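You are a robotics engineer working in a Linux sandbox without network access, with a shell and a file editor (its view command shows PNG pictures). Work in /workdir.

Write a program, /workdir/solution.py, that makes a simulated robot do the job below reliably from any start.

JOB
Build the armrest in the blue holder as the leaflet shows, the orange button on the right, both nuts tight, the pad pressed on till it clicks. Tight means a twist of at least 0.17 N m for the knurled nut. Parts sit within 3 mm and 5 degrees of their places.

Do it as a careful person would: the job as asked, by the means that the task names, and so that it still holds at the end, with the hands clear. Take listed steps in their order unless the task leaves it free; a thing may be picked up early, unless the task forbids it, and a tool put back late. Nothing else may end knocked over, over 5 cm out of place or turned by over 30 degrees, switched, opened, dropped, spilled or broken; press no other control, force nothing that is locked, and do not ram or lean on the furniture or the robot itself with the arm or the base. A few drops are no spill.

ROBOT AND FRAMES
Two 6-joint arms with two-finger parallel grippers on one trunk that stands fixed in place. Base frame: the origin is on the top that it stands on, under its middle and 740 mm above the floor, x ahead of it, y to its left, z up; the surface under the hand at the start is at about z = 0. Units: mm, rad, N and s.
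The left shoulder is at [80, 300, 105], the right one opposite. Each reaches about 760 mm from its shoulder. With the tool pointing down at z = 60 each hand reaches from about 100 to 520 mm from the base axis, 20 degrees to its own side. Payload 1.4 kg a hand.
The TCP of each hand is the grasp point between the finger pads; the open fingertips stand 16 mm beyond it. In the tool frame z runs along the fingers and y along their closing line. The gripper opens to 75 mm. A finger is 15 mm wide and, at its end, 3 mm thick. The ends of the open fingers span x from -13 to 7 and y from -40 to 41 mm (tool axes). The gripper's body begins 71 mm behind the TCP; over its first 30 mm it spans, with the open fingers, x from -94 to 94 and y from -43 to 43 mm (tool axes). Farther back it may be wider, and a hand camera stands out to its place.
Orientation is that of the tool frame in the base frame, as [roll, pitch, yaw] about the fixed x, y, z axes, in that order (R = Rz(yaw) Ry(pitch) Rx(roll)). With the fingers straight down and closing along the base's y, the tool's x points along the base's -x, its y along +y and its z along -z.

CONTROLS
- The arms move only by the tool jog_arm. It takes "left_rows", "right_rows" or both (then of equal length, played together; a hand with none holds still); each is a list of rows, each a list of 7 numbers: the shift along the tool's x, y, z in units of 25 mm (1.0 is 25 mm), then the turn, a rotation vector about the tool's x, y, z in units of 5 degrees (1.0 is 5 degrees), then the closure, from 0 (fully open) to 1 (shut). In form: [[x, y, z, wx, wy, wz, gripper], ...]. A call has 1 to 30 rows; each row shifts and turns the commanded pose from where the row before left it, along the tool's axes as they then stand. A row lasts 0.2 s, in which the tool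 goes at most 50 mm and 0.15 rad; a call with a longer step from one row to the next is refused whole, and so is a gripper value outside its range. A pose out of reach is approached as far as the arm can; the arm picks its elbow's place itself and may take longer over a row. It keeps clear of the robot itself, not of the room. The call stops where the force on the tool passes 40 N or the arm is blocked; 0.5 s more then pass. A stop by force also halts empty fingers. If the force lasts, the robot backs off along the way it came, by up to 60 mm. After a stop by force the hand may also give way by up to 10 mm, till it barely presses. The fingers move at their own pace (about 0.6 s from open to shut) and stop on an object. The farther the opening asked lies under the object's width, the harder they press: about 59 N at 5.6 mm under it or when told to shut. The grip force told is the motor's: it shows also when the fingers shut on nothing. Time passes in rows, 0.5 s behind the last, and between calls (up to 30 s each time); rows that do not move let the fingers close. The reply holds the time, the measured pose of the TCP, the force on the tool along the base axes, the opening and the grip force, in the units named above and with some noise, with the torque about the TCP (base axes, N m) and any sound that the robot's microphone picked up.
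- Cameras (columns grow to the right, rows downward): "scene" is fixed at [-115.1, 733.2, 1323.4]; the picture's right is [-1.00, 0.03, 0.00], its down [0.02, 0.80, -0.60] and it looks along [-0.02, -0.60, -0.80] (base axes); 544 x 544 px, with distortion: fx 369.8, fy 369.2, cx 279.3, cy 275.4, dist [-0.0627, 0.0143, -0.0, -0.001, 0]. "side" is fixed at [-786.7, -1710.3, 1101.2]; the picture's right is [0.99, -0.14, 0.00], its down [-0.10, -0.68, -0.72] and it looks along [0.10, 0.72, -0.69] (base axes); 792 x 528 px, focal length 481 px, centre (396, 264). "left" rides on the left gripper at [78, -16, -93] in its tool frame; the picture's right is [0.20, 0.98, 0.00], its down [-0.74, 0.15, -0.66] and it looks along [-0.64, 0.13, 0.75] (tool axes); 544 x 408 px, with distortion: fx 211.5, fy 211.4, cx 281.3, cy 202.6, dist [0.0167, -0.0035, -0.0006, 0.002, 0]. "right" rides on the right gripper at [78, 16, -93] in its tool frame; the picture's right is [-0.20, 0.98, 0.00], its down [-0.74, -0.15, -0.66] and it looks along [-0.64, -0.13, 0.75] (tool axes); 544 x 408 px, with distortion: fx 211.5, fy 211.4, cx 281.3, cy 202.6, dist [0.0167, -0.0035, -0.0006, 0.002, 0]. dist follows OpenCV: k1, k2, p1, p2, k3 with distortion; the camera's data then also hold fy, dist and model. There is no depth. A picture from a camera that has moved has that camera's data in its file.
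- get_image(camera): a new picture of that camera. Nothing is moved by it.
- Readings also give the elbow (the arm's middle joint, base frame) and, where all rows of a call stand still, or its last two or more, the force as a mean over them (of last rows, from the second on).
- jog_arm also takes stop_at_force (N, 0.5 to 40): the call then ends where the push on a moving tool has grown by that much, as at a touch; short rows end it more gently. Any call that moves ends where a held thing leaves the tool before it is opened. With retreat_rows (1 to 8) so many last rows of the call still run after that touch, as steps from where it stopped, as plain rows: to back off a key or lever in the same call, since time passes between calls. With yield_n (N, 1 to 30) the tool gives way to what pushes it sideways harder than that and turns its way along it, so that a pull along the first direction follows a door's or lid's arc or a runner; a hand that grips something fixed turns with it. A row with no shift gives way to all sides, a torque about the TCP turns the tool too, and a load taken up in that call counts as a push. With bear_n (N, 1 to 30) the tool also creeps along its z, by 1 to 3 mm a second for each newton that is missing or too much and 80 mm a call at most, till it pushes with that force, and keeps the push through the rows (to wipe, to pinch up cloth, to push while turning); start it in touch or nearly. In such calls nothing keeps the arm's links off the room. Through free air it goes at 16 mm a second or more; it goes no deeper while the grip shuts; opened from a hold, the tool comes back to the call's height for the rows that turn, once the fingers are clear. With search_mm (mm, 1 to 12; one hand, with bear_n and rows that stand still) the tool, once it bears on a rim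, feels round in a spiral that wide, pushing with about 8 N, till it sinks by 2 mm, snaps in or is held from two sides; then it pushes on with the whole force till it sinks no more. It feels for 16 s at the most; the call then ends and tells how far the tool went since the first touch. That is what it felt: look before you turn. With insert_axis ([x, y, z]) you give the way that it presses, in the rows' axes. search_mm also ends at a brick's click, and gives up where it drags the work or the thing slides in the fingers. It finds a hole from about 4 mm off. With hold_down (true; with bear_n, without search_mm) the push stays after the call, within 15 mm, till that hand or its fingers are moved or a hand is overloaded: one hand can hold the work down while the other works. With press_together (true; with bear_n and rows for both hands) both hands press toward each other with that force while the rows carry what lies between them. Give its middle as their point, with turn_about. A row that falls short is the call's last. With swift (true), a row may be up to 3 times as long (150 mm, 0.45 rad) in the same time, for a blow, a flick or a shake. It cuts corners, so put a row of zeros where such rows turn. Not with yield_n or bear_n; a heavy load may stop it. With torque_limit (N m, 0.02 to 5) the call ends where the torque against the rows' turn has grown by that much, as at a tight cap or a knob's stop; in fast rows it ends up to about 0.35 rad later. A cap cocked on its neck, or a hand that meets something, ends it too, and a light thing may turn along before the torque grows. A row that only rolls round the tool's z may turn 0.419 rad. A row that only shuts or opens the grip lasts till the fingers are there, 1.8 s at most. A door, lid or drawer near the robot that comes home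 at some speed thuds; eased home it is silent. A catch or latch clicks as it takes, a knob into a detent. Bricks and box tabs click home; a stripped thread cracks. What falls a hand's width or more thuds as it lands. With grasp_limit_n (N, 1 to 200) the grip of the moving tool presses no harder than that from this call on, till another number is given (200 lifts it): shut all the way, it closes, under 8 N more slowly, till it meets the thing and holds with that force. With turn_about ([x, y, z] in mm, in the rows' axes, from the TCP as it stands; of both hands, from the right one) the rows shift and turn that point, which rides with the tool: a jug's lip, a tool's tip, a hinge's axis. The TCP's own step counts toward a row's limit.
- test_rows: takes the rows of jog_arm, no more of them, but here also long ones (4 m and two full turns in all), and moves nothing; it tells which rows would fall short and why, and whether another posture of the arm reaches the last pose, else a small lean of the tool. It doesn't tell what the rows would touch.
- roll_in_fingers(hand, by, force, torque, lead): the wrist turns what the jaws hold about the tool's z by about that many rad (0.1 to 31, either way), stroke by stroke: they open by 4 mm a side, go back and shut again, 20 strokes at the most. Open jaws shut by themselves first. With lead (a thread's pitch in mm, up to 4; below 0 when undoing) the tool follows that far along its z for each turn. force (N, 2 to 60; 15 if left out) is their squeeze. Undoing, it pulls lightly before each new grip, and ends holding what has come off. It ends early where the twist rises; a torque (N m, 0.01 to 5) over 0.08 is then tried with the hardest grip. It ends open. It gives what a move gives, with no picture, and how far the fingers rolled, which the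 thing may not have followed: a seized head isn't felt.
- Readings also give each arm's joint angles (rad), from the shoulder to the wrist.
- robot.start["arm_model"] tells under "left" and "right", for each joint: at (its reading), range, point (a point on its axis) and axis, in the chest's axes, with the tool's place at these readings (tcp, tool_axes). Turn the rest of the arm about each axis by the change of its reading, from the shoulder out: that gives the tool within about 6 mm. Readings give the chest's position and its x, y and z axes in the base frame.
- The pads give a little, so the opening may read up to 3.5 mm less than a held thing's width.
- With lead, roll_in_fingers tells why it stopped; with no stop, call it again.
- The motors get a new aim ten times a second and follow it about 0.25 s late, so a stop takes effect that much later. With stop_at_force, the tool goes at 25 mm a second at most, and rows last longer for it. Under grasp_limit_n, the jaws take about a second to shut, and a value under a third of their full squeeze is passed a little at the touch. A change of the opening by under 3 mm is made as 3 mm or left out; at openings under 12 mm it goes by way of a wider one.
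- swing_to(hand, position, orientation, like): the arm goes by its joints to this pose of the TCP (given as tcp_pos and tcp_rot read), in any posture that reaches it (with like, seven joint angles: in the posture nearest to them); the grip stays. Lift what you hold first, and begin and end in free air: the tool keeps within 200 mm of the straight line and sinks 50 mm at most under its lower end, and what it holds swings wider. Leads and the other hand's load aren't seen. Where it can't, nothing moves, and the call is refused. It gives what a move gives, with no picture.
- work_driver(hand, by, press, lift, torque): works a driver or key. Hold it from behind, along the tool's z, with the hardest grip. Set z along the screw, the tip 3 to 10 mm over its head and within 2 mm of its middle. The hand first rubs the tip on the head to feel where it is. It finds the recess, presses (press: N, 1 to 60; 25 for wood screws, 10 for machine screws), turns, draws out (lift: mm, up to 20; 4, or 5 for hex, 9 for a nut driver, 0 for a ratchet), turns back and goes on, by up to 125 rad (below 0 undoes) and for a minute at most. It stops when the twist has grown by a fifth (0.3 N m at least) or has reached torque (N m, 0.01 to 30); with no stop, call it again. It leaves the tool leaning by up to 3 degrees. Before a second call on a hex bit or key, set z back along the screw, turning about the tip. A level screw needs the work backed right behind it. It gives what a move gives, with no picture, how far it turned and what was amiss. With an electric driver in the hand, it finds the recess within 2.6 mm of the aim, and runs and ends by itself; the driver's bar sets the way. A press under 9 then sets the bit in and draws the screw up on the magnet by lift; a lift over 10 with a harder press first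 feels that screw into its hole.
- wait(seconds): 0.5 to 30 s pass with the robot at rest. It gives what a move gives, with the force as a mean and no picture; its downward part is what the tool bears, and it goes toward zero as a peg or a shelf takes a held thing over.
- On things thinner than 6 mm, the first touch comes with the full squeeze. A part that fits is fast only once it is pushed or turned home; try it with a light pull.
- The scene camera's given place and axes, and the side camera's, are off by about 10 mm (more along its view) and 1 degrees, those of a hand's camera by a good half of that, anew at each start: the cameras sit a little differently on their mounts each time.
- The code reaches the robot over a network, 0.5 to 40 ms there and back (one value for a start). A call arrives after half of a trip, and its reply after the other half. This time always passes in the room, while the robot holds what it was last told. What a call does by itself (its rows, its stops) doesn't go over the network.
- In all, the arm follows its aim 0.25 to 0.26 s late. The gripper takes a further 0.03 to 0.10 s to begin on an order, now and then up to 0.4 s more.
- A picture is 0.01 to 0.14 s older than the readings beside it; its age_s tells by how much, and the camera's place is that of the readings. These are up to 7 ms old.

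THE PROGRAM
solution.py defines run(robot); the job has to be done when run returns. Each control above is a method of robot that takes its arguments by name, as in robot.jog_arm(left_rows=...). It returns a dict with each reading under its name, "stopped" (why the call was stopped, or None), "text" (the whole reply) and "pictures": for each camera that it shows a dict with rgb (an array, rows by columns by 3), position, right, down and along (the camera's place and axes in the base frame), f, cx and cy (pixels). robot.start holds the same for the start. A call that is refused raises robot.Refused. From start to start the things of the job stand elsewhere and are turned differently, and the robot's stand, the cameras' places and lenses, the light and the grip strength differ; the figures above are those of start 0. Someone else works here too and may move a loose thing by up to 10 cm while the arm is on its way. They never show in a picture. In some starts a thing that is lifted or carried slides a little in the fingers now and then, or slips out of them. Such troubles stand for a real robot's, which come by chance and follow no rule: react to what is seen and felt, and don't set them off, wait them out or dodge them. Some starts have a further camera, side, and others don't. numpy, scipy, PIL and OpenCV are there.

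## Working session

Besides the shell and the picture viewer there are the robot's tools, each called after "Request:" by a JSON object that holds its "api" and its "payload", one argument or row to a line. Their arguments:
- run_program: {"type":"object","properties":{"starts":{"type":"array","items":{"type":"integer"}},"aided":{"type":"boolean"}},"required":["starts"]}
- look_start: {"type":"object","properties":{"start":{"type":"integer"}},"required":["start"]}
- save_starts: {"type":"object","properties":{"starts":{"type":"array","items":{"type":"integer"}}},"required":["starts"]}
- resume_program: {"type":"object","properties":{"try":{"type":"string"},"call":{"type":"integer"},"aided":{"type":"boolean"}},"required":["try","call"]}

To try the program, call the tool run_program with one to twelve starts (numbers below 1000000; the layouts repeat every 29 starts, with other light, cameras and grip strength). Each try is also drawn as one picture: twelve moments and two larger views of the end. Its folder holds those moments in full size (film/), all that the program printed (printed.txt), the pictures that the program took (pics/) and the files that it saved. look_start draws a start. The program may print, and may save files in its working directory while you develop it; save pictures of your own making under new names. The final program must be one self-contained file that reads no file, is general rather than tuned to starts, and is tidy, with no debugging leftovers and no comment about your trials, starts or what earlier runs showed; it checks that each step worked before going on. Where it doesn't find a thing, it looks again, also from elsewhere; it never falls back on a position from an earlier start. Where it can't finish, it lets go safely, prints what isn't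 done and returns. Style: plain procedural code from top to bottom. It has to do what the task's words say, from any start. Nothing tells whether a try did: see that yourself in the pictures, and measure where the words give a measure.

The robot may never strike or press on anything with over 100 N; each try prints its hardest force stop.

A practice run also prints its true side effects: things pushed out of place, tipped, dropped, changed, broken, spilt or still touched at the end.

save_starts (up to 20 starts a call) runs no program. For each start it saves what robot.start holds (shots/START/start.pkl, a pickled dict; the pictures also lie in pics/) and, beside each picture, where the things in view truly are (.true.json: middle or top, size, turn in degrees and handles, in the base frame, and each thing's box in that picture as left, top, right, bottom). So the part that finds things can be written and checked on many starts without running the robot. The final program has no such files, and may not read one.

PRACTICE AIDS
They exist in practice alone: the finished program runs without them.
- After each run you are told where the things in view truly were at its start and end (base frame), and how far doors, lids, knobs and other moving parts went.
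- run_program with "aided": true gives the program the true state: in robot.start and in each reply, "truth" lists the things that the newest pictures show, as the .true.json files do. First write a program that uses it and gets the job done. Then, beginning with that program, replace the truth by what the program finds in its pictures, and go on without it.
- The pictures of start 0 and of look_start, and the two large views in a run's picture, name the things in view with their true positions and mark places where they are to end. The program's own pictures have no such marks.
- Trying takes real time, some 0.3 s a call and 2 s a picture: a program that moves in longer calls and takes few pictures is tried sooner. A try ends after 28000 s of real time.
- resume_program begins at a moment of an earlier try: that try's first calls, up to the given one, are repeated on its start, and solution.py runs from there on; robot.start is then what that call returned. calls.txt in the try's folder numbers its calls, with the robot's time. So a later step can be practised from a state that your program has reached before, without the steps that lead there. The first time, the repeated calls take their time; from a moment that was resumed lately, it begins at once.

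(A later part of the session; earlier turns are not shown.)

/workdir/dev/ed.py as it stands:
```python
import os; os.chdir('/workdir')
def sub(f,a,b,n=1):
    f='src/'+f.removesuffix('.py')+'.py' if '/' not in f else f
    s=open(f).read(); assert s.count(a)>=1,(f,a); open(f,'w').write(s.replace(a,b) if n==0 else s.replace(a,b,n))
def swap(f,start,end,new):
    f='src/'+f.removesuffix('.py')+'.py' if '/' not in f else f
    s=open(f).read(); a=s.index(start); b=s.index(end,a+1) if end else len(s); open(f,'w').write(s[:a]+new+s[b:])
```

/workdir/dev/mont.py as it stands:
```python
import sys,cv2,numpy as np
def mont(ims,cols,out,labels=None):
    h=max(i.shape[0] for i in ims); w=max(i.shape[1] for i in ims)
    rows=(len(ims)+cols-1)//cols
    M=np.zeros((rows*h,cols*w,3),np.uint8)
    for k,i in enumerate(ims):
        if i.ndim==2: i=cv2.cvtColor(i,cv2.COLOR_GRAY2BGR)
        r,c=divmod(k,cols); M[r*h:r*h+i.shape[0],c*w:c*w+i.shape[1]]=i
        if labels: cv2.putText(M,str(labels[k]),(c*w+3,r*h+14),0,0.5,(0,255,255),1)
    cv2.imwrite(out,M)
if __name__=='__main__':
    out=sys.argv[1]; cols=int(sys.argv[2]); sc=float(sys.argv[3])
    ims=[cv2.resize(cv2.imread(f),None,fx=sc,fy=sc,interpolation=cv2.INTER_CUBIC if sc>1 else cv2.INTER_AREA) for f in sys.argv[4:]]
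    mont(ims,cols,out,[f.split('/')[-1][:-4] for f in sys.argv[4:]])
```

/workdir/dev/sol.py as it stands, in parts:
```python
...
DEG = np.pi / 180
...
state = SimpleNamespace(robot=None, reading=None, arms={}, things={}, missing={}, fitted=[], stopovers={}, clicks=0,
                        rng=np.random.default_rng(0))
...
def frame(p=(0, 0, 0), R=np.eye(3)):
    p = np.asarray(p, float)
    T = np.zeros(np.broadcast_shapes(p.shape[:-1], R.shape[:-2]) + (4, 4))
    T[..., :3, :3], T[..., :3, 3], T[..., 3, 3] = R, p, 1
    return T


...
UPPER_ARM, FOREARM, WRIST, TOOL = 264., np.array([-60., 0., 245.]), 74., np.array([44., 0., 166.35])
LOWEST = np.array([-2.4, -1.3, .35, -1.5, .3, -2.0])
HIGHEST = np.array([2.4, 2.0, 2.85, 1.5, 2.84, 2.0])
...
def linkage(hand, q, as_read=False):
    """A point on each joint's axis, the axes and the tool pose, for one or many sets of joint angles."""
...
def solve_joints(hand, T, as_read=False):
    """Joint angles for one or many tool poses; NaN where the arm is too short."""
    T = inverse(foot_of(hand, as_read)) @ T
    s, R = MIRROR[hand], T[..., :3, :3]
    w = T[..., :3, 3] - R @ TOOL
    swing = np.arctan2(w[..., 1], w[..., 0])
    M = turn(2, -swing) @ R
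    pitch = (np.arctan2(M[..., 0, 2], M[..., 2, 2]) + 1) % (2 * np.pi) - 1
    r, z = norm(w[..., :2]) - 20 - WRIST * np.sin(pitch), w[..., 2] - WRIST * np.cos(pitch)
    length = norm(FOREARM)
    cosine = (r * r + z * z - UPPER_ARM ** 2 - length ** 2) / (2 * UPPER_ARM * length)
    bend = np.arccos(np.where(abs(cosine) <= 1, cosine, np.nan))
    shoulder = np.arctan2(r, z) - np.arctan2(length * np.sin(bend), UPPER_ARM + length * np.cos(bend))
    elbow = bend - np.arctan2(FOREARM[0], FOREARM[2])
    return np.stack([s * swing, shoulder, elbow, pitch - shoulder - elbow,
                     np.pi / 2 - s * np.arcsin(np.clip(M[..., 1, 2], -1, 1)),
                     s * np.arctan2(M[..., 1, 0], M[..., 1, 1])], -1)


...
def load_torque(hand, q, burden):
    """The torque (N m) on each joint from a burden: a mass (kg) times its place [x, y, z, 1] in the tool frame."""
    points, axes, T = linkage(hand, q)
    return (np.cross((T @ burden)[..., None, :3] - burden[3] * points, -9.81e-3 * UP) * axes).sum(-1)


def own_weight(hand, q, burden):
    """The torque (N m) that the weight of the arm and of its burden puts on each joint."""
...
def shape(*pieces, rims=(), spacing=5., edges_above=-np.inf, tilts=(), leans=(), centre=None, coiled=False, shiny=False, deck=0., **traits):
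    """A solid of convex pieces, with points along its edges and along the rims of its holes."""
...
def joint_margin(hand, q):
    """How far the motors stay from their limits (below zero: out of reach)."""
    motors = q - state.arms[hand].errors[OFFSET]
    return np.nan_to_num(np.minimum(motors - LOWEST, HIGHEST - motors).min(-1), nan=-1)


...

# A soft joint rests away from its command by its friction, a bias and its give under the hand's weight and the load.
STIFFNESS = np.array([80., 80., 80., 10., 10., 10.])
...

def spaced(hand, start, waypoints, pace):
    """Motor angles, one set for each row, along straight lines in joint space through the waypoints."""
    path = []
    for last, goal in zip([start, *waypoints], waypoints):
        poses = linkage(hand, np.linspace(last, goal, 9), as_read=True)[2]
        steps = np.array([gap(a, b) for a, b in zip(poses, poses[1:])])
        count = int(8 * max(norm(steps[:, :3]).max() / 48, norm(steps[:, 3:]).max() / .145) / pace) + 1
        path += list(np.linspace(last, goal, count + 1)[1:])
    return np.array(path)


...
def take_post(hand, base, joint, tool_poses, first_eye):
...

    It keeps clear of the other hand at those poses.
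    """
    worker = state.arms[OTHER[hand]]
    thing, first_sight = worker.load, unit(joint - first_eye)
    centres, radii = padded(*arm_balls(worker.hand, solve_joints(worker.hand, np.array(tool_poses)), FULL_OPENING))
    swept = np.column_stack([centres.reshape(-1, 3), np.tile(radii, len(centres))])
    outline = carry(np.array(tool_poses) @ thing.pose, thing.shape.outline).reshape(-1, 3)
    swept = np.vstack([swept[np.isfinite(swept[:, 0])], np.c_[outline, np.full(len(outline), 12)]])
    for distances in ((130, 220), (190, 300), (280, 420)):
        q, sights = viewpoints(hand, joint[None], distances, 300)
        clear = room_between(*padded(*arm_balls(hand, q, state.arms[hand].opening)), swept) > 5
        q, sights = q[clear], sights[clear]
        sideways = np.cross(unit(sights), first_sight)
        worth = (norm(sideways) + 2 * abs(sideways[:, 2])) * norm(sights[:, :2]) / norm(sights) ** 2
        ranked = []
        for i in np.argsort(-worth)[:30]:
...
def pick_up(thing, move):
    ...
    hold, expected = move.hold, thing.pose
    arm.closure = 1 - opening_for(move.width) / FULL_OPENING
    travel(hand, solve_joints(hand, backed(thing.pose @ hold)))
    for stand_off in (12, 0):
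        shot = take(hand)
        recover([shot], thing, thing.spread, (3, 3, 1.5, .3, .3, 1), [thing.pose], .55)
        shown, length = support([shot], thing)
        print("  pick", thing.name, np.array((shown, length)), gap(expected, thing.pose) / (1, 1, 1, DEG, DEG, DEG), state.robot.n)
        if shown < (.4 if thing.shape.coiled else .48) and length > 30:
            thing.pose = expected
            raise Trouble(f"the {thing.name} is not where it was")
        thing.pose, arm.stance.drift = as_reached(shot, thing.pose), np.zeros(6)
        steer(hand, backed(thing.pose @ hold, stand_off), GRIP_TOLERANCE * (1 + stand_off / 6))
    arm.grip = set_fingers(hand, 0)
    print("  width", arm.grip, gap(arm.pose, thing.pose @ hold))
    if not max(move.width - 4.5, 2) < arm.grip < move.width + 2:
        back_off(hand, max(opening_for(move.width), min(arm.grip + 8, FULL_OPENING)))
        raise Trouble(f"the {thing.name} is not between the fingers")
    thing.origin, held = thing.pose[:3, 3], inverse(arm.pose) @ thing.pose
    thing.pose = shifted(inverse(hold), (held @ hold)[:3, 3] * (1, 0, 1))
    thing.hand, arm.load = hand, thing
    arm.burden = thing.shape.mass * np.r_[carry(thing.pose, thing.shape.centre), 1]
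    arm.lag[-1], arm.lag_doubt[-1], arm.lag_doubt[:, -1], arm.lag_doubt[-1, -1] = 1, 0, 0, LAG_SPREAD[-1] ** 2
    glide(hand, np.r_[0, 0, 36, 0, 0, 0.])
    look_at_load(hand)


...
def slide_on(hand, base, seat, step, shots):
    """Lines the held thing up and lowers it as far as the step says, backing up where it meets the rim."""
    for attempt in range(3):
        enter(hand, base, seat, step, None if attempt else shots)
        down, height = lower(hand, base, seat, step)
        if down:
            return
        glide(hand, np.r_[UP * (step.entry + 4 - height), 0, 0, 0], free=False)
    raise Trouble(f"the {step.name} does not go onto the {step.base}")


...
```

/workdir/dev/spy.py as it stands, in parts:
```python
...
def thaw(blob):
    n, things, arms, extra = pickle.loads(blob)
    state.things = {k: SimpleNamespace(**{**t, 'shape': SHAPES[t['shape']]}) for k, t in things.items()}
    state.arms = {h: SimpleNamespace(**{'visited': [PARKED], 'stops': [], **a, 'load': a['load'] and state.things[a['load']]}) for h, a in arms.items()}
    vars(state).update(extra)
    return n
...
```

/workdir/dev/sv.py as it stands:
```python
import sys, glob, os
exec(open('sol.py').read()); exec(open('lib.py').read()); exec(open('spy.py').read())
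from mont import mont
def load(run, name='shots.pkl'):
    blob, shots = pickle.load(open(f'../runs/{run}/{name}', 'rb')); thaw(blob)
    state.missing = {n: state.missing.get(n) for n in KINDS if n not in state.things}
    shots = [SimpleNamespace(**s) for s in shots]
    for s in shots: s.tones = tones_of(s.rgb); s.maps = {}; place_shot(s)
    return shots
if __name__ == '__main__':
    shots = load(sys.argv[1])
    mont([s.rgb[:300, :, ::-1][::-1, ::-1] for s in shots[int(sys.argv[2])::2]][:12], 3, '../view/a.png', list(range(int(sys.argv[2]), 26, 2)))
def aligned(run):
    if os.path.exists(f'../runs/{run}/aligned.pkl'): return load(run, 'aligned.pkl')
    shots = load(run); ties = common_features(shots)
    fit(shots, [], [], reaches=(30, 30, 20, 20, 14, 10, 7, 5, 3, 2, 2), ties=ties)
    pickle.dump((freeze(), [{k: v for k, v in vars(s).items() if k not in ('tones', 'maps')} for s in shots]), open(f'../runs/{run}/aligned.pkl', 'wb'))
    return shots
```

```bash
cd /workdir/dev && export OPENBLAS_NUM_THREADS=1 && cat > t3.py <<'E'
from sv import *
np.set_printoptions(precision=0,suppress=True,linewidth=200)
run,h,a,b=sys.argv[1],sys.argv[2],int(sys.argv[3]),int(sys.argv[4])
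thaw(open(f'../runs/{run}/ck_survey.pkl','rb').read())
LOG,_=pickle.load(open(f'../runs/{run}/log.pkl','rb'))
# replay the commanded pose
import json
C=None; LG=pickle.load(open(f'../runs/{run}/lags.pkl','rb')); x0=[x for x in LG if x['hand']==h and x['n']<=a][-1]
C=linkage(h,x0['command'],as_read=True)[2]; last=None
for x in LOG:
    if x['n']<=x0['n'] or x['n']>b or h+'_rows' not in x['kw']: continue
    for r in x['kw'][h+'_rows']: C=C@frame(np.array(r[:3])*25,Rotation.from_rotvec(np.array(r[3:6])*5*DEG).as_matrix())
    r=x['r']; m=solve_joints(h,frame(r[h+'_tcp_pos'],Rotation.from_euler('xyz',r[h+'_tcp_rot']).as_matrix()),True); c=solve_joints(h,C,True)
    if last is not None: print(x['n'],len(x['kw'][h+'_rows']),'moved',(m-last)*1000,'lag',(c-m)*1000,'dcmd',(c-lc)*1000,r[h+'_ft_force'])
    last,lc=m,c
E
python t3.py 043_start156 right 380 440 | sed 's/\. / /g;s/\.\]/]/g'; python t3.py 043_start154 right 480 512 | sed 's/\. / /g;s/\.\]/]/g'
```

```text
383 4 moved [ 25  29  18 -70   3  27] lag [ 16  15  15 -31  19  20] dcmd [ 37  29  21 -71  13  38] [2.3, -1.5, 3.7]
384 3 moved [ 6  1 -3  1  6  4] lag [15 -0 -1 -8 20 15] dcmd [  6 -14 -19  24   7  -1] [1.6, -0.8, -0.5]
385 1 moved [ 2  0  0 -1  2  1] lag [13 -0 -1 -6 18 14] dcmd [0 0 0 0 0 0] [0.9, -2.3, 0.3]
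386 7 moved [  -9  -48 -123  171   -3   -7] lag [ -4 -10 -16   6 -19  -9] dcmd [ -26  -58 -137  183  -40  -30] [-1.1, -0.1, -2.9]
388 20 moved [-434  240 -946  446  261  566] lag [ -8  14 -19  11  14  16] dcmd [-438  264 -950  450  294  590] [-4.6, -2.9, -7.1]
390 5 moved [  2 -30 122 -86   8   5] lag [-10 -19  17 -30  10  13] dcmd [   0  -63  158 -127    4    3] [3.0, 3.4, 5.9]
394 5 moved [ -1  -2  22  -6 -16 -28] lag [ -1  -1  13  -9 -11  -4] dcmd [  9  16  19  15 -37 -45] [1.8, 1.5, 3.4]
397 6 moved [  2 -20  52 -50   2   7] lag [  2 -10  21 -28   1  18] dcmd [  4 -29  60 -69  14  28] [3.6, 1.3, 4.9]
400 3 moved [ -5  -7  10 -10  -1  21] lag [ -6 -10  20 -26 -11  14] dcmd [-13  -7   8  -7 -14  17] [3.3, 2.8, 5.7]
403 3 moved [ -1  13 -38  17  -1  -2] lag [ -9   9 -14  16 -14  -6] dcmd [ -3  32 -72  58  -3 -22] [-5.0, -2.4, -5.8]
406 4 moved [ 4  2 -3 13 -0 -2] lag [ 0  2 -8 14  4 -8] dcmd [13 -5  3 11 17 -4] [-0.8, -0.9, -2.5]
409 3 moved [ 1  0 -2 10  9  2] lag [ 5  3 -8  9 17  9] dcmd [ 7  1 -2  4 23 19] [-2.1, -2.8, -4.8]
412 6 moved [ -0  -1  25 -27  -7  -6] lag [  5   4  20 -28 -14  -7] dcmd [ -1   1  53 -64 -38 -23] [0.8, 1.0, 6.9]
415 3 moved [ -4  13 -39  25   2   0] lag [ -6   8 -10   8 -17  -9] dcmd [-14  16 -69  60  -1  -1] [-4.2, -2.9, -5.4]
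418 4 moved [-1 -2  1 10 -1 10] lag [  4   4 -10  13   4  17] dcmd [ 9 -5  2 16 19 35] [-1.6, -0.1, -3.7]
421 6 moved [  4  -1  22 -24  -2 -17] lag [  1   5  20 -25 -14 -10] dcmd [  0   0  52 -62 -20 -44] [0.2, -0.2, 3.1]
424 3 moved [ -5   7 -24  17  -4  -2] lag [ -4  12 -21  14 -10  -6] dcmd [-10  14 -66  55  -0   2] [-3.3, -2.4, -5.8]
426 3 moved [  0   9 -27  16   1   1] lag [ -9  11 -21  16 -16  -9] dcmd [ -5   8 -26  18  -4  -2] [-3.8, -2.7, -6.4]
428 12 moved [   2   33 -135   98    5   15] lag [ 12   7 -14  13 -13  -9] dcmd [  23   29 -128   95    8   15] [-2.0, -3.0, -6.8]
430 5 moved [  7 -38 129 -86  11   4] lag [  9 -17   9 -20  11  12] dcmd [   3  -62  152 -120   35   24] [4.9, 2.3, 5.2]
434 5 moved [ 2  1 17 -1 -6 -8] lag [  1  -4  15  -6 -15 -10] dcmd [ -6  14  23  13 -31 -31] [0.8, 1.2, 2.4]
437 6 moved [  1 -15  43 -41   2   3] lag [  3 -15  23 -29  -0   5] dcmd [  3 -26  52 -64  16  18] [4.4, 1.9, 6.0]
440 3 moved [ -5 -17  22 -17  -1  -2] lag [ -7 -14  22 -25 -18  -6] dcmd [-15 -16  21 -13 -19 -13] [3.9, 2.5, 5.2]
486 4 moved [  -3   39 -141   86   -7   -1] lag [ -2  17 -23  11 -13  -8] dcmd [  -7   87 -170  115  -19  -16] [-7.3, -7.2, -9.1]
489 5 moved [ 3  0 11  4 -8  2] lag [ -1  -2   7   7 -17   4] dcmd [  3 -19  41  -0 -12  14] [2.5, 3.3, 4.6]
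492 4 moved [  0  -6  33 -29  20  -1] lag [  2 -37  18 -29  10   6] dcmd [  4 -42  44 -64  47   2] [6.9, 7.7, 6.9]
495 5 moved [-1 -4  3 -2 -2 -0] lag [  3 -44  17 -11   0   7] dcmd [  1 -10   1  15 -12   1] [2.2, 3.1, 0.8]
498 4 moved [  1 -12   4  -6  -4   1] lag [  2 -42  35 -37 -17   6] dcmd [ -1 -10  22 -32 -21  -1] [6.3, 7.0, 6.4]
501 4 moved [-0 -0 -1 10  1 -0] lag [  3  -4 -15  14  -3   7] dcmd [  0  37 -51  61  15   1] [-1.1, -0.2, -3.0]
504 3 moved [ 1  2 -5 14 -0 -1] lag [  1  -7 -10   2  -2   7] dcmd [-0 -1 -1  3 -0 -1] [-3.6, -3.8, -8.5]
507 6 moved [ -1 -14  71 -58  -1  -0] lag [  3 -37  25 -33  -1   7] dcmd [  0 -45 106 -93  -0  -0] [6.1, 8.8, 7.1]
510 4 moved [  -2   25 -102   63   -6   -3] lag [ -3  18 -22  11 -12  -7] dcmd [  -8   80 -149  107  -17  -16] [-6.4, -5.2, -9.1]
```

```bash
cd /workdir/dev && export OPENBLAS_NUM_THREADS=1 && cat > t2.py <<'E'
import numpy as np, pickle
np.set_printoptions(precision=2,suppress=True,linewidth=200)
A=pickle.load(open('lagA.pkl','rb')); K=np.array([80,80,80,10,10,10.])
small=(abs(A['moved']).max(1)<.06)&(A['q'][:,2]>.55)
def run(fade=.04,sf=.004,sb=.004,mu=(0,.174,.135,.055,.163,0),tr=(-.008,-.011,.013,.037,.031,.036),noise=(.0035,.004,.006,.005,.004,.0035),fast=.03):
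    U=np.r_[.0075,.0044,.0072,.011,.011,.0115,0,.002,0,0,0,0,.08,1,1]; S=np.r_[np.full(6,sf),np.full(6,sb),.05,.2,.25]; out=np.full(A['w'].shape,np.nan); st={}
    for i in range(len(A['g'])):
        lag,P=st.get(A['g'][i],(U,np.diag(S**2))); w=A['w'][i]; u=w!=0
        T=np.c_[np.eye(6)*w,np.eye(6),-A['hw'][i]/K,-A['load'][i]/K,w*np.array(mu)*abs(A['own'][i]+A['load'][i])/K][u]
        mv=A['moved'][i]; y=(A['y'][i]+.003*w*(mv*w<.001)-np.array(tr)*mv)[u]
        out[i,u]=np.where((mv*w>.001)[u],A['y'][i][u]-T@lag,np.nan)
        f=fade*(np.arange(15)<12); lag=lag+f*(U-lag); P=P+np.diag(f*S**2)
        Sp=T@P@T.T+np.diag((np.array(noise)**2+(fast*mv)**2)[u]); G=P@T.T@np.linalg.inv(Sp); most=2.5*np.sqrt(np.diag(Sp))
        st[A['g'][i]]=(lag+G@(y-T@lag).clip(-most,most),P-G@T@P)
    return np.sqrt(np.nanmean(out[small]**2,0))*1000, np.nanmean((out*A['w'])[small],0)*1000
o=np.where((A['w']!=0)&(A['moved']*A['w']>.001),A['old'],np.nan); print('old',np.sqrt(np.nanmean(o[small]**2,0))*1000)
for kw in ({},dict(fade=.1),dict(fade=.015),dict(sf=.002),dict(sf=.002,fade=.1),dict(sb=.007),dict(fast=.08),dict(fast=.08,tr=np.zeros(6)),dict(mu=(0,.17,.17,.17,.17,0)),dict(mu=(0,.17,.17,.1,.17,0))): print(kw,*run(**kw))
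E
python t2.py
```

```text
old [3.35 7.15 8.36 6.12 4.25 4.44]
{} [3.26 4.26 8.27 6.14 4.01 3.44] [-0.37 -0.22  0.64  1.45  0.61  0.47]
{'fade': 0.1} [3.34 4.31 8.35 6.17 4.06 3.53] [-0.41 -0.26  0.58  1.38  0.64  0.47]
{'fade': 0.015} [3.24 4.28 8.22 6.18 3.99 3.4 ] [-0.35 -0.16  0.67  1.53  0.57  0.48]
{'sf': 0.002} [3.28 4.25 8.11 6.09 3.93 3.37] [-0.48 -0.19  0.59  1.49  0.7   0.52]
{'sf': 0.002, 'fade': 0.1} [3.35 4.22 8.11 6.11 3.94 3.43] [-0.53 -0.23  0.51  1.39  0.75  0.53]
{'sb': 0.007} [3.15 4.27 8.03 6.05 3.93 3.47] [-0.47 -0.2   0.64  1.39  0.6   0.42]
{'fast': 0.08} [3.22 4.33 8.3  6.19 4.02 3.47] [-0.46 -0.46  0.41  1.33  0.6   0.44]
{'fast': 0.08, 'tr': array([0., 0., 0., 0., 0., 0.])} [3.18 4.29 8.28 6.1  3.96 3.48] [-0.28 -0.24  0.04  0.26  0.05 -0.39]
{'mu': (0, 0.17, 0.17, 0.17, 0.17, 0)} [3.26 4.46 8.28 6.97 4.07 3.45] [-0.37  0.85  0.73 -0.59  0.8   0.47]
{'mu': (0, 0.17, 0.17, 0.1, 0.17, 0)} [3.26 4.26 8.25 6.34 4.02 3.45] [-0.37  0.19  0.17  0.45  0.64  0.47]
```

```bash
cd /workdir/dev && export OPENBLAS_NUM_THREADS=1 && sed -i '/^o=np/,$d' t2.py && sed -i 's/    return np.sqrt(np.nanmean(out.*/    return out/' t2.py && cat >> t2.py <<'E'
E=run(sf=.002,sb=.007,fast=.08,tr=np.zeros(6))
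for a,b in ((1,2),(2,3),(1,3),(0,4),(0,5)):
    m=small&np.isfinite(E[:,a]+E[:,b]); print(a,b,m.sum(),np.corrcoef(E[m,a],E[m,b])[0,1].round(2))
for lo,hi in ((.55,.8),(.8,1.1),(1.1,1.5),(1.5,2),(2,3)):
    m=small&(A['q'][:,2]>lo)&(A['q'][:,2]<hi); print(lo,m.sum(),np.sqrt(np.nanmean(E[m]**2,0))*1000, 1.48*np.nanmedian(abs(E[m]),0)*1000)
for j in (1,2,3):
    m=small&np.isfinite(E[:,j]); X=np.c_[np.ones(m.sum()),A['w'][m]]; c=np.linalg.lstsq(X,E[m,j],rcond=None)[0]; print(j,c*1000,(E[m,j]-X@c).std()*1000)
    X=np.c_[np.ones(m.sum()),A['moved'][m][:,[k for k in range(6) if k!=j]]]; c=np.linalg.lstsq(X,E[m,j],rcond=None)[0]; print(j,c,(E[m,j]-X@c).std()*1000)
E
python t2.py
```

```text
1 2 220 -0.63
2 3 413 -0.72
1 3 259 0.55
0 4 247 0.49
0 5 276 0.34
0.55 78 [ 6.93  7.15 12.86  6.79  3.3   2.4 ] [3.57 5.01 9.92 6.69 3.25 2.49]
0.8 132 [ 2.34  6.16 10.56  7.32  3.42  2.43] [ 1.88  6.87 10.79  7.79  3.74  2.28]
1.1 246 [2.84 4.56 6.92 5.72 3.9  3.59] [3.23 4.35 6.72 5.82 3.85 3.4 ]
1.5 330 [2.96 3.41 5.12 5.28 3.71 3.77] [3.2  4.03 3.91 5.6  3.79 3.57]
2 158 [3.42 3.6  4.36 5.97 4.67 3.65] [3.69 3.73 4.1  6.41 3.92 3.55]
1 [-0.27 -1.25  0.11 -0.32  0.69  0.28  0.81] 4.113490592459582
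1 [-0.   -0.07  0.    0.01 -0.03  0.06] 4.137149741710749
2 [-1.51  1.54 -1.53 -0.79 -2.1   0.19 -0.78] 7.575339171507715
2 [-0.    0.11  0.01 -0.03 -0.02 -0.08] 7.609128889986416
3 [ 0.92 -1.31 -0.53 -1.15 -0.04  0.07  0.7 ] 5.76903987313795
3 [ 0.   -0.1  -0.06 -0.04  0.01  0.05] 5.736360392837901
```

```bash
cd /workdir && export OPENBLAS_NUM_THREADS=1 && cat > dev/e.py <<'E'
from ed import *
swap('d_arm','''# A soft joint rests''','''def spaced''','''# A soft joint rests away from its command by its friction, a bias, its give under the hand's weight and under the load,
# and the further friction that comes with the torque on it.
STIFFNESS = np.array([80., 80., 80., 10., 10., 10.])
LANDING_SPREAD = np.array([.0025, .003, .004, .003, .0025, .0025])
USUAL_LAG = np.r_[.0075, .0044, .0072, .011, .011, .0115, 0, .002, 0, 0, 0, 0, .08, 1, 1]
LAG_SPREAD = np.r_[np.full(6, .002), np.full(6, .007), .05, .3, .25]
HAND_WEIGHT, GEAR_LOSS, LOAD_FIGURE = np.array([0., 0., -40., 1.]), np.array([0, .174, .135, .055, .163, 0]), 13


def lag_terms(hand, motors, ways):
    """What each of the arm's lag figures adds to the command, for the motors to get there going those ways."""
    burden = state.arms[hand].burden
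    torques = [-load_torque(hand, motors, HAND_WEIGHT), -load_torque(hand, motors, burden),
               ways * GEAR_LOSS * abs(own_weight(hand, motors, burden))]
    return np.concatenate([np.eye(6) * ways[..., None], np.eye(6) + 0 * ways[..., None],
                           np.stack(torques, -1) / STIFFNESS[:, None]], -1)


def learn_lag(hand, command, ways, moved):
    """Updates the lag figures from where the joints that were to move have come to rest; slow moves tell most."""
    arm, used = state.arms[hand], ways != 0
    terms = lag_terms(hand, arm.motors, ways)[used]
    seen = (command - arm.motors + .003 * ways * (moved * ways < .001))[used]
    fading = .04 * (np.arange(len(arm.lag)) < 12)
    lag = arm.lag + fading * (USUAL_LAG - arm.lag)
    doubt = arm.lag_doubt + np.diag(fading * LAG_SPREAD ** 2)
    spread = terms @ doubt @ terms.T + np.diag(((1.5 * LANDING_SPREAD) ** 2 + (.08 * moved) ** 2)[used])
    gain, most = doubt @ terms.T @ np.linalg.inv(spread), 2.5 * np.sqrt(np.diag(spread))
    arm.lag, arm.lag_doubt = lag + gain @ (seen - terms @ lag).clip(-most, most), doubt - gain @ terms @ doubt


def forget_lag(arm, figure):
    arm.lag_doubt[figure], arm.lag_doubt[:, figure] = 0, 0
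    arm.lag[figure], arm.lag_doubt[figure, figure] = USUAL_LAG[figure], LAG_SPREAD[figure] ** 2


''')
sub('i_handle','''    arm.lag[-1], arm.lag_doubt[-1], arm.lag_doubt[:, -1], arm.lag_doubt[-1, -1] = 1, 0, 0, LAG_SPREAD[-1] ** 2
''','''    forget_lag(arm, LOAD_FIGURE)
''')
sub('a_geo','''; NaN where the arm is too short."""''','''; where the arm is too short, the elbow comes out beyond its limit."""''')
sub('a_geo','''np.arccos(np.where(abs(cosine) <= 1, cosine, np.nan))''','''np.arccos(np.clip(cosine, -1, 1))''')
sub('a_geo','''-1.3, .35, -1.5''','''-1.3, .5, -1.5''')
sub('d_arm','''np.nan_to_num(np.minimum(motors - LOWEST, HIGHEST - motors).min(-1), nan=-1)''','''np.minimum(motors - LOWEST, HIGHEST - motors).min(-1)''')
sub('i_handle','''swept[np.isfinite(swept[:, 0])]''','''swept''')
sub('i_handle','''(.4 if thing.shape.coiled else .48)''','''(.2 if thing.shape.coiled else .48)''')
sub('i_handle','''step.entry + 4 - height''','''step.entry + 9 - height''')
E
cd dev && python e.py && cd .. && grep -n "nan\|isfinite" src/*.py; sed -n '128,200p' runs/043_start151/log.txt | cut -c1-130; sed -n '176,200p' runs/043_start156/log.txt | cut -c1-200; grep -B1 -A3 "press 12" runs/043_start15*/log.txt | cut -c1-200
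```

```text
src/d_arm.py:305:        if not np.isfinite(costs[1]):
src/g_plan.py:116:    if not np.isfinite(np.min(costs, 1)).all():
src/i_handle.py:167:    return goals[costs.argmin() if np.isfinite(costs.min()) else margins.argmax()]
src/i_handle.py:201:    if room[0] < 8 and np.isfinite(room.max()):
src/k_job.py:14:    if not np.isfinite(costs.min()):
src/k_job.py:102:        if np.isfinite(now) and (room_to([other], carry(path, thing.shape.outline), 0., -np.inf).min() < 12 or later > now + RISKY
  guide cover [ -0.2   0.1 -38.7  -0.3  -0.8  -0.4] [[0.57, 0.95], [0.74, 0.82]] 389
  in hand 0.81 [ 0.36 -0.08 -0.31  0.01  0.06  0.11] 392
  guide cover [ -1.1  -1.  -29.9   0.2  -1.3  -0.2] [[0.56, 0.96], [0.76, 0.8]] 392
  in hand 0.78 [ 0.18 -0.38 -0.02  0.25  0.06  0.1 ] 395
  guide cover [ -5.2   0.2 -13.9   0.3  -0.3   0.9] [[0.62, 0.88], [0.67, 0.86]] 395
  in hand 0.82 [ 0.34  0.35 -0.2  -0.1   0.1  -0.19] 398
  guide cover [ -7.2  -0.4 -45.5  -0.5   0.6   1. ] [[0.6, 0.94], [0.8, 0.82]] 398
  in hand 0.82 [ 0.47  0.33 -0.29 -0.11  0.11 -0.15] 401
  guide cover [  0.4  -0.1 -37.5   0.   -0.7  -0.9] [[0.59, 0.95], [0.76, 0.82]] 401
  in hand 0.82 [ 0.32  0.01 -0.37 -0.    0.02  0.05] 404
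  guide cover [ -0.8  -0.2 -39.4  -0.1  -1.   -0.2] [[0.59, 0.95], [0.75, 0.81]] 404
  in hand 0.82 [ 0.28 -0.09 -0.33  0.02  0.01  0.09] 407
  guide cover [  0.3  -1.5 -30.5   0.3  -1.8  -0.4] [[0.61, 0.94], [0.74, 0.81]] 407
  in hand 0.8 [ 0.4   1.57 -0.23  0.01  0.04 -1.63] 410
  guide cover [ -5.3  -0.  -23.3   0.8  -1.1   0.6] [[0.62, 0.89], [0.63, 0.82]] 410
Trying again: the cover does not go onto the column.
  in hand 0.79 [ 1.79 -0.27  1.23  0.53  1.42 -0.4 ] 412
  in hand 0.82 [ 0.22 -0.11  0.09  0.03  0.12  0.16] 415
  in hand 0.83 [-0.64 -0.94 -0.33  0.73 -0.52  0.05] 420
  guide cover [ -2.5   0.3 -45.5  -0.4  -0.3   1. ] [[0.72, 0.92], [0.8, 0.8]] 420
  guide cover [ -0.   -1.2 -41.1  -0.5  -2.1   0.1] [[0.67, 0.89], [0.79, 0.83]] 423
  guide cover [ -1.9  -0.8 -40.2  -0.2  -1.9  -0.1] [[0.69, 0.83], [0.76, 0.83]] 426
  in hand 0.72 [ 0.46  0.04 -0.16  0.24  0.16 -0.32] 429
  guide cover [ -7.    2.7 -37.8   0.8   1.6   0.7] [[0.74, 0.67], [0.74, 0.82]] 429
  guide cover [ -0.    0.4 -39.8   0.   -0.4  -0.2] [[0.77, 0.66], [0.75, 0.83]] 432
  in hand 0.69 [ 0.18  0.3  -0.04 -0.02  0.06 -0.22] 435
  guide cover [ -0.1   0.4 -29.7   0.7  -0.5  -0.4] [[0.81, 0.59], [0.76, 0.84]] 435
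  guide cover [ -0.5  -0.  -13.    0.4   0.6  -0.2] [[0.82, 0.65], [0.71, 0.83]] 438
  in hand 0.71 [ 0.03  0.4  -0.04 -0.24  0.01 -0.11] 441
  guide cover [-0.1 -2.2 -8.7 -2.3  0.5  0.2] [[0.86, 0.6], [0.78, 0.83]] 441
  guide cover [  0.2  -0.9 -13.   -0.    0.3  -0.2] [[0.82, 0.67], [0.71, 0.8]] 444
  in hand 0.7 [ 0.    0.33 -0.04 -0.18 -0.01 -0.12] 447
  guide cover [-0.9 -2.6 -8.8 -2.3  1.1 -0.2] [[0.86, 0.61], [0.81, 0.83]] 447
  guide cover [  0.4  -1.1 -12.5   0.1   0.2  -0.3] [[0.83, 0.67], [0.74, 0.79]] 450
  in hand 0.7 [-0.03  0.22  0.1  -0.12  0.02 -0.09] 453
  guide cover [-0.3 -2.4 -8.7 -2.5  0.6 -0.2] [[0.85, 0.61], [0.81, 0.85]] 453
  guide cover [  0.1  -0.3 -12.9   0.2   0.3  -0.2] [[0.82, 0.66], [0.73, 0.83]] 456
  guide cover [ -0.2   0.4 -43.1   0.   -1.8   0. ] [[0.69, 0.93], [0.76, 0.84]] 459
  guide cover [ -2.7   2.1 -40.5   1.2   1.5   0.1] [[0.78, 0.69], [0.75, 0.85]] 462
  in hand 0.68 [ 0.02  0.06  0.11  0.09  0.02 -0.15] 465
  guide cover [  1.4   0.3 -35.4   1.    0.4  -0.5] [[0.79, 0.61], [0.72, 0.84]] 465
  guide cover [  0.8  -2.6 -42.8   0.   -1.5  -0.1] [[0.69, 0.92], [0.78, 0.84]] 468
  guide cover [  0.4  -0.6 -40.6   0.6  -2.2  -0.4] [[0.69, 0.87], [0.77, 0.85]] 471
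  guide cover [  0.1  -0.5 -40.3   0.6  -2.8  -0.5] [[0.65, 0.92], [0.77, 0.84]] 474
  in hand 0.7 [ 0.32  0.17 -0.37  0.26  0.01 -0.52] 477
  guide cover [ -7.8   0.6 -35.4   1.7   3.4   0.3] [[0.76, 0.64], [0.75, 0.84]] 477
  guide cover [  1.7  -0.7 -43.1   0.5  -1.2  -0.2] [[0.66, 0.88], [0.73, 0.85]] 480
  in hand 0.81 [-0.04  0.58 -0.18 -1.4  -0.1   1.81] 483
  guide cover [  2.    0.4 -39.6   1.1  -1.1  -0.7] [[0.71, 0.6], [0.75, 0.84]] 483
  in hand 0.82 [-0.35  0.24 -0.23 -0.27 -0.19  0.08] 486
  guide cover [  0.8  -0.4 -39.6   0.9  -2.8  -0.2] [[0.62, 0.91], [0.76, 0.85]] 486
  in hand 0.81 [-0.33  0.35 -0.55 -0.1  -0.17  0.12] 489
  guide cover [ -0.1  -0.3 -39.2   1.2  -3.1  -0.5] [[0.57, 0.92], [0.76, 0.83]] 489
  in hand 0.58 [-0.56 -0.54 -2.15  1.93  0.29 -2.16] 492
  guide cover [ -6.1   0.5 -39.    1.7   4.2   0.3] [[0.71, 0.65], [0.75, 0.84]] 492
Trying again: the cover cannot be lined up.
  in hand 0.82 [ 0.25  0.25  0.63  0.56 -0.11 -1.26] 494
  in hand 0.82 [ 0.01  0.07  0.21 -0.03  0.1  -0.07] 497
  in hand 0.84 [-0.07  0.23 -0.4  -0.2  -0.12  0.04] 501
  guide cover [ -0.5   0.2 -44.8  -0.8  -0.3  -0.9] [[0.61, 0.84], [0.8, 0.83]] 501
  in hand 0.84 [ 0.35  0.11 -0.06 -0.05  0.14 -0.04] 504
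  guide cover [ -1.    0.3 -41.   -0.7  -1.3  -0.2] [[0.6, 0.94], [0.77, 0.85]] 504
  in hand 0.84 [ 0.1   0.55 -0.47 -1.1  -0.18  0.81] 507
  guide cover [ -0.7   0.2 -40.4  -0.4  -0.1  -0.2] [[0.6, 0.68], [0.78, 0.84]] 507
  guide cover [ -0.1  -1.8 -29.5   0.   -0.3  -0.3] [[0.67, 0.76], [0.76, 0.83]] 510
  guide cover [ -0.5  -0.9 -16.9   0.   -1.9   0.3] [[0.67, 0.88], [0.68, 0.85]] 513
  guide cover [  0.1  -0.7 -14.4   0.2  -0.5   0.3] [[0.74, 0.89], [0.74, 0.85]] 516
  guide cover [-1.  -0.9  1.2 -0.2 -1.1  0.4] [[0.78, 0.9], [0.83, 0.69]] 519
  seated cover [ 1.12  0.96 -2.87] [  0.65 748.36]
  seated cover [-0.15  0.65 -0.85] [   0.77 1605.81]
== checkpoint cover call 531 t 831.6 cpu 221
  first nut  223  | [ 269 -218    4] y-114 t0 c0.64 s0.86 m0.54 | [ 267 -220    5] y146 t32L c0.60 s0.39 m0.20 | [ 269 -220   11] 
  inspect first nut right 3 [ 269.26 -218.14    3.56] 0 False 0.86
  seated cover [-0.4  -0.24 -1.07] [  0.78 494.27]
== checkpoint cover call 560 t 891.2 cpu 236
  first nut  239  | [ 218 -255   11] y-89 t37L c0.54 s0.82 m0.37 | [ 218 -256    6] y-68 t0 c0.51 s0.44 m0.22 | [ 219 -253   11] y67 t90 c0.43 s0.48 m0.05
  inspect first nut right 3 [ 217.82 -255.37   10.74] 37 True 0.82
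move first nut right 10.2 21.8 None [ 0.82  0.   -0.57]
  pick first nut [  0.13 135.03] [-8.9   4.64  2.31 -1.16  1.1  -1.18] 570
Trying again: the first nut is not where it was.
  first nut  245 
Trying again: the first nut is not where it was.
  first nut  247  | [ 186 -188    6] y-29 t0 c0.61 s0.75 m0.46
  first nut  251  | [ 186 -188    5] y-179 t0 c0.59 s0.79 m0.47 | [ 186 -187    8] y-175 t35L c0.57 s0.49 m0.24 | [ 190 -187   11] y-93 t90 c0.50 s0.36 m0.15
  inspect first nut right 3 [ 185.59 -187.86    4.78] 0 False 0.79
move first nut left 7.6 21.8 None [-0.64  0.   -0.77]
  pick first nut [  0.87 111.89] [ 2.46 -0.25  0.8   0.02  0.02  0.07] 596
  pick first nut [  0.81 127.73] [ 1.94 -0.26  1.26  0.01 -0.01  0.08] 601
  width 21.3 [-0.24 -0.26 -0.37  0.02 -0.02  0.01]
  in hand 0.9 [-0.26  0.2  -0.27 -0.9   1.1   0.77] 607
== checkpoint first nut_held call 607 t 1001.6 cpu 257
  in hand 0.95 [ 0.01 -0.11  0.17 -0.11  0.63  0.09] 609
  guide first nut [  1.3  -0.7 -13.7  -0.8  -0.1   0.4] [[0.95, 0.97, 0.94], [0.6, 0.79, 0.7]] 615
  guide first nut [  1.2  -0.2 -11.2  -0.9  -0.4   0.9] [[0.95, 0.89], [0.64, 0.8]] 618
  guide first nut [-0.2  0.9 -6.1 -1.7 -0.6  1.3] [[0.95, 0.87], [0.66, 0.84]] 621
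  guide first nut [-0.7  0.8 -6.1 -1.7 -0.1  1.5] [[0.94, 0.88], [0.72, 0.84]] 624
  guide first nut [-0.4  0.4 -7.2 -1.5 -0.4  1.2] [[0.95, 0.9], [0.75, 0.86]] 627
  guide first nut [ 0.   0.4 -0.2 -1.3 -0.4  1.1] [[0.9, 0.82], [0.0, 0.86]] 630
runs/043_start151/log.txt-  press 0 [1.1, 6.5, 5.0] [ 1.53  2.15 -0.67] 0
runs/043_start151/log.txt:  press 12 [0.4, 2.2, 12.8] [-0.15  1.21 -4.37] 0
runs/043_start151/log.txt-   STOP 909 stopped in row 5 (right hand): the arm was blocked (hand on something outside); the commanded pose is now the measured one
runs/043_start151/log.txt-   SOUND 909 heard: snap
runs/043_start151/log.txt-  press 19 [-1.7, -4.0, -3.6] [ 0.76  2.   -2.25] 1
--
runs/043_start153/log.txt-  press 0 [1.3, 1.7, 1.3] [-0.14  0.49 -1.35] 0
runs/043_start153/log.txt:  press 12 [-0.6, 1.8, 11.8] [-1.28 -0.2  -3.87] 0
runs/043_start153/log.txt-  press 19 [1.1, 1.4, 16.5] [-2.47 -1.82 -7.09] 0
runs/043_start153/log.txt-  press 25 [0.8, 1.5, 19.1] [ -1.93  -1.17 -12.22] 0
runs/043_start153/log.txt-   SOUND 828 heard: snap
--
runs/043_start154/log.txt-  press 0 [2.7, 5.0, 6.8] [ 1.06  0.75 -1.3 ] 0
runs/043_start154/log.txt:  press 12 [0.9, 1.3, 11.1] [-0.21 -0.49 -4.93] 0
runs/043_start154/log.txt-  press 19 [-1.5, -3.1, 12.1] [-1.65 -1.5  -8.2 ] 0
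runs/043_start154/log.txt-   SOUND 1040 heard: snap
runs/043_start154/log.txt-  press 25 [-1.6, -1.8, 16.8] [ -1.77  -0.74 -14.68] 1
--
runs/043_start155/log.txt-  press 0 [3.4, -1.1, 3.5] [ 0.78 -0.56 -1.36] 0
runs/043_start155/log.txt:  press 12 [1.4, 0.5, 10.8] [-1.06 -0.   -4.25] 0
runs/043_start155/log.txt-  press 19 [1.3, -0.6, 16.0] [-2.01 -0.07 -7.36] 0
runs/043_start155/log.txt-   SOUND 799 heard: snap
runs/043_start155/log.txt-  press 25 [1.4, -1.3, 18.4] [ -3.61   0.14 -11.9 ] 1
--
runs/043_start156/log.txt-  press 0 [1.3, -1.3, 3.5] [ 1.2  -0.45  1.06] 0
runs/043_start156/log.txt:  press 12 [-0.3, -0.1, 10.2] [ 0.72  0.74 -2.63] 0
runs/043_start156/log.txt-  press 19 [-0.4, 0.6, 16.2] [ 0.2   1.61 -3.79] 0
runs/043_start156/log.txt-  press 25 [1.4, -1.8, 19.6] [-0.87  0.98 -9.85] 0
runs/043_start156/log.txt-  press 30 [-0.3, -0.5, 23.4] [ -0.94   1.4  -11.1 ] 0
--
runs/043_start156/log.txt-  press 0 [2.1, 1.4, 4.4] [-0.52 -0.3  -0.91] 0
runs/043_start156/log.txt:  press 12 [1.5, 1.3, 11.7] [-2.22 -2.32 -4.58] 0
runs/043_start156/log.txt-  press 19 [-1.5, -2.0, 14.6] [ -4.94  -7.35 -10.65] 0
runs/043_start156/log.txt-  press 25 [0.0, -2.1, 22.0] [ -6.95 -10.18 -13.58] 0
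runs/043_start156/log.txt-  press 30 [-1.4, -2.6, 23.4] [ -8.26 -11.76 -15.45] 0
--
runs/043_start156/log.txt-  press 0 [1.0, 0.7, 0.9] [1.32 1.11 1.96] 0
runs/043_start156/log.txt:  press 12 [0.2, 0.7, 12.0] [-0.04 -0.39 -0.56] 0
runs/043_start156/log.txt-  press 19 [0.0, -0.2, 14.2] [-1.07  2.09 -3.39] 0
runs/043_start156/log.txt-  press 25 [0.8, 2.1, 21.1] [ -0.81   2.93 -10.44] 0
runs/043_start156/log.txt-  press 30 [1.3, 1.7, 23.5] [ -1.81   3.96 -11.83] 0
--
runs/043_start156/log.txt-  press 0 [1.7, -3.2, 3.7] [ 1.4  -0.46 -1.33] 0
runs/043_start156/log.txt:  press 12 [1.2, -0.4, 12.9] [ 0.08  0.7  -4.34] 0
runs/043_start156/log.txt-  press 19 [-0.1, 0.5, 15.1] [-0.72  2.13 -6.84] 0
runs/043_start156/log.txt-   SOUND 991 heard: snap
runs/043_start156/log.txt-  press 25 [-0.5, 0.2, 17.4] [ -1.63   2.75 -13.46] 1
```

```bash
cd /workdir && tail -42 runs/043_start156/log.txt | cut -c1-130; grep -c . runs/043_start156/log.txt; ls runs/043_start156 runs/043_start156/film; grep -h "seated pad" runs/04[13]*/log.txt
```

```text
  pick pad [  0.89 311.89] [-1.09  0.22  0.15 -0.22  0.02  0.03] 903
  width 57.7 [-0.43 -0.5  -0.71 -0.    0.    0.  ]
  in hand 0.9 [ 0.81  0.06  0.72 -0.02  0.21  0.1 ] 907
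== checkpoint pad_held call 907 t 1662.8 cpu 305
  in hand 0.89 [ 0.08  0.06 -0.09 -0.08  0.02  0.01] 909
  guide pad [ -0.5  -0.7 -24.1   0.2  -0.7  -0.2] [[0.88, 0.99, 0.93], [0.0, 0.9, 0.78]] 915
  guide pad [ -1.    0.1 -13.3   0.8  -0.9  -0.7] [[0.9, 0.89], [0.0, 0.79]] 918
  guide pad [ -0.5  -0.6 -13.6   0.6  -1.   -0. ] [[0.89, 0.93], [0.0, 0.84]] 921
  guide pad [-0.4 -1.6 -8.2  0.4 -1.5 -0. ] [[0.9, 0.91], [0.0, 0.83]] 924
  guide pad [-1.3  0.3 -6.2  0.3 -0.7  0.1] [[0.9, 0.94], [0.0, 0.83]] 927
  guide pad [-0.2 -0.1 -2.3 -0.9 -0.   0.6] [[0.88, 0.88], [0.0, 0.84]] 930
  guide pad [-1.1  0.7 -1.6 -0.9  0.1  0.7] [[0.88, 0.67], [0.0, 0.83]] 933
  seated pad [ 0.04 -1.45  0.27] [  0.96 597.34]
== checkpoint pad_loose call 938 t 1695.0 cpu 311
  press 0 [1.3, -1.3, 3.5] [ 1.2  -0.45  1.06] 0
  press 12 [-0.3, -0.1, 10.2] [ 0.72  0.74 -2.63] 0
  press 19 [-0.4, 0.6, 16.2] [ 0.2   1.61 -3.79] 0
  press 25 [1.4, -1.8, 19.6] [-0.87  0.98 -9.85] 0
  press 30 [-0.3, -0.5, 23.4] [ -0.94   1.4  -11.1 ] 0
  press 35 [-0.1, -2.4, 29.8] [ -0.93   1.78 -11.88] 0
  press 40 [0.5, -1.1, 33.2] [ -1.43   1.82 -13.04] 0
  press 0 [2.1, 1.4, 4.4] [-0.52 -0.3  -0.91] 0
  press 12 [1.5, 1.3, 11.7] [-2.22 -2.32 -4.58] 0
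  press 19 [-1.5, -2.0, 14.6] [ -4.94  -7.35 -10.65] 0
  press 25 [0.0, -2.1, 22.0] [ -6.95 -10.18 -13.58] 0
  press 30 [-1.4, -2.6, 23.4] [ -8.26 -11.76 -15.45] 0
  press 35 [-0.8, -2.5, 29.3] [ -8.86 -12.51 -15.87] 0
  press 40 [-1.4, -2.4, 34.6] [ -9.42 -12.45 -16.68] 0
  press 0 [1.0, 0.7, 0.9] [1.32 1.11 1.96] 0
  press 12 [0.2, 0.7, 12.0] [-0.04 -0.39 -0.56] 0
  press 19 [0.0, -0.2, 14.2] [-1.07  2.09 -3.39] 0
  press 25 [0.8, 2.1, 21.1] [ -0.81   2.93 -10.44] 0
  press 30 [1.3, 1.7, 23.5] [ -1.81   3.96 -11.83] 0
  press 35 [-1.2, -1.2, 25.8] [ -2.31   4.14 -13.3 ] 0
  press 40 [0.0, 1.7, 31.6] [ -2.67   4.73 -14.52] 0
  press 0 [1.7, -3.2, 3.7] [ 1.4  -0.46 -1.33] 0
  press 12 [1.2, -0.4, 12.9] [ 0.08  0.7  -4.34] 0
  press 19 [-0.1, 0.5, 15.1] [-0.72  2.13 -6.84] 0
   SOUND 991 heard: snap
  press 25 [-0.5, 0.2, 17.4] [ -1.63   2.75 -13.46] 1
== checkpoint pad call 993 t 1795.7 cpu 312
ALL DONE
316
runs/043_start156:
calls.txt
ck_bracket.pkl
ck_bracket_held.pkl
ck_button.pkl
ck_button_held.pkl
ck_column.pkl
ck_column_held.pkl
ck_cover.pkl
ck_cover_held.pkl
ck_first_nut.pkl
ck_first_nut_held.pkl
ck_first_nut_loose.pkl
ck_pad.pkl
ck_pad_held.pkl
ck_pad_loose.pkl
ck_second_nut.pkl
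ck_second_nut_held.pkl
ck_second_nut_loose.pkl
ck_sleeve.pkl
ck_sleeve_held.pkl
ck_spring.pkl
ck_spring_held.pkl
ck_survey.pkl
film
film.png
find_378_but.pkl
find_476_spr.pkl
find_568_fir.pkl
find_576_fir.pkl
find_586_fir.pkl
find_592_fir.pkl
find_739_sec.pkl
find_761_sec.pkl
lags.pkl
log.pkl
log.txt
pics
printed.txt
shots.pkl
solution.py

runs/043_start156/film:
00_0s.png
01_39s.png
02_118s.png
03_174s.png
04_296s.png
05_413s.png
06_651s.png
07_906s.png
08_1117s.png
09_1308s.png
10_1615s.png
11_1801s.png
  seated pad [-0.86  0.47 -1.89] [  0.91 673.94]
  seated pad [-0.53 -0.12 -2.14] [  0.79 697.7 ]
  seated pad [-0.74 -0.86 -2.25] [  0.95 542.59]
  seated pad [ 0.89  1.44 -2.68] [  0.84 672.22]
  seated pad [ 0.19 -0.25 -2.62] [   0.96 1527.79]
  seated pad [-0.11  0.47 -2.45] [  0.92 844.93]
  seated pad [ 0.25  0.07 -2.57] [  0.91 616.66]
  seated pad [ 1.42  1.15 -2.2 ] [  0.92 545.22]
  seated pad [ 0.08 -0.08 -2.55] [  0.96 891.72]
  seated pad [ 0.04 -1.45  0.27] [  0.96 597.34]
```

```bash
cd /workdir && grep -h -B4 "checkpoint \(first\|second\) nut call" runs/04[13]*/log.txt | grep -v SHORT | awk '/stroke/{printf "%s:%s ", $2,$3} /checkpoint/{print ""}'; grep -h "seated" runs/04[13]*/log.txt | sed 's/[][]/ /g' | awk '{n=$2; if($3=="nut"){$3="";$0=$0}; k[n]=k[n] sprintf(" (%.1f %.1f|%.2f)", sqrt($3*$3+$4*$4),$5,$6)} END{for(n in k) print n, k[n]}'
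```

```text
5.56:0.11 5.83:0.07 6.11:0.52 6.15:0.41 
5.54:0.14 5.83:0.13 6.13:0.34 6.17:0.41 
5.78:0.13 6.0:0.17 6.22:0.45 6.25:0.45 
5.5:0.15 5.81:0.12 6.11:0.53 6.15:0.5 
5.54:0.14 5.81:0.14 6.07:0.45 6.14:0.59 
5.5:0.09 5.81:0.1 6.11:0.5 6.2:0.59 
5.5:0.07 5.81:0.08 6.11:0.52 6.15:0.52 
6.0:0.15 6.22:0.22 6.44:0.24 6.48:0.42 
5.5:0.17 5.81:0.15 6.11:0.48 6.15:0.6 
5.96:0.16 6.14:0.27 6.16:0.68 
5.56:0.13 5.83:0.17 6.11:0.31 6.15:0.42 
5.56:0.1 5.83:0.15 6.11:0.44 6.19:0.42 
5.5:0.1 5.81:0.12 6.11:0.56 6.15:0.49 
6.22:0.41 6.25:0.66 
5.5:0.07 5.81:0.16 6.11:0.44 6.2:0.49 
6.0:0.14 6.22:0.11 6.44:0.4 6.48:0.46 
5.54:0.08 5.83:0.07 6.13:0.22 6.21:0.56 
5.54:0.11 5.83:0.09 6.13:0.31 6.21:0.64 
first  (1.3 -0.1|0.87) (0.2 0.5|0.91) (0.2 -0.1|0.89) (0.9 0.7|0.87) (0.6 0.1|0.86) (0.4 0.2|0.86) (0.6 0.4|0.86) (0.4 0.2|0.88) (1.0 0.1|0.85)
column  (1.9 -0.4|0.78) (0.8 0.5|0.70) (0.8 -0.3|0.85) (0.2 0.2|0.83) (0.5 0.3|0.78) (0.4 0.5|0.83) (0.5 -0.4|0.68) (1.3 0.0|0.81) (0.2 -0.3|0.81) (0.7 0.6|0.87)
pad  (1.0 -1.9|0.91) (0.5 -2.1|0.79) (1.1 -2.2|0.95) (1.7 -2.7|0.84) (0.3 -2.6|0.96) (0.5 -2.5|0.92) (0.3 -2.6|0.91) (1.8 -2.2|0.92) (0.1 -2.5|0.96) (1.5 0.3|0.96)
second  (1.1 0.1|0.88) (1.4 -0.1|0.83) (0.1 0.0|0.87) (0.1 -0.0|0.88) (0.9 0.5|0.83) (0.4 -0.2|0.82) (0.4 0.0|0.88) (0.8 -0.2|0.91) (1.0 0.2|0.88)
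spring  (0.9 0.5|0.49) (0.4 0.0|0.80) (0.8 1.8|0.42) (0.6 0.2|0.48) (0.9 0.2|0.52) (0.5 0.4|0.40) (0.6 0.3|0.38) (1.4 0.1|0.58) (0.9 0.1|0.54) (0.5 0.8|0.22) (0.5 0.1|0.52)
bracket  (0.7 -0.1|0.85) (0.5 0.2|0.83) (0.6 0.1|0.86) (0.9 0.1|0.82) (0.9 -0.1|0.81) (0.8 0.1|0.85) (0.7 0.4|0.82) (0.7 0.3|0.81) (0.8 0.3|0.84) (0.5 0.1|0.90) (0.7 0.1|0.87)
cover  (0.7 -1.4|0.85) (0.9 -1.2|0.83) (0.3 -0.8|0.50) (0.7 -1.6|0.84) (1.5 -2.1|0.77) (0.5 -1.4|0.78) (1.5 -2.9|0.65) (0.7 -0.8|0.77) (0.9 -1.5|0.72) (0.2 -1.0|0.85) (0.5 -1.5|0.86) (0.5 -1.1|0.78)
button  (0.5 -0.3|0.89) (0.7 -0.3|0.89) (0.5 -0.1|0.87) (0.1 -0.2|0.90) (0.1 -0.2|0.82) (0.6 -0.3|0.88) (0.5 -0.2|0.90) (0.5 -0.2|0.92) (0.5 -0.1|0.92) (0.3 -0.2|0.93)
sleeve  (0.2 -0.2|0.75) (0.2 0.0|0.91) (0.6 -0.1|0.77) (0.3 -0.2|0.78) (0.5 0.1|0.79) (0.2 -0.4|0.80) (0.3 -0.2|0.80) (0.4 -0.3|0.75) (0.4 -0.2|0.90) (0.3 -0.1|0.86) (0.3 -0.0|0.84)
```

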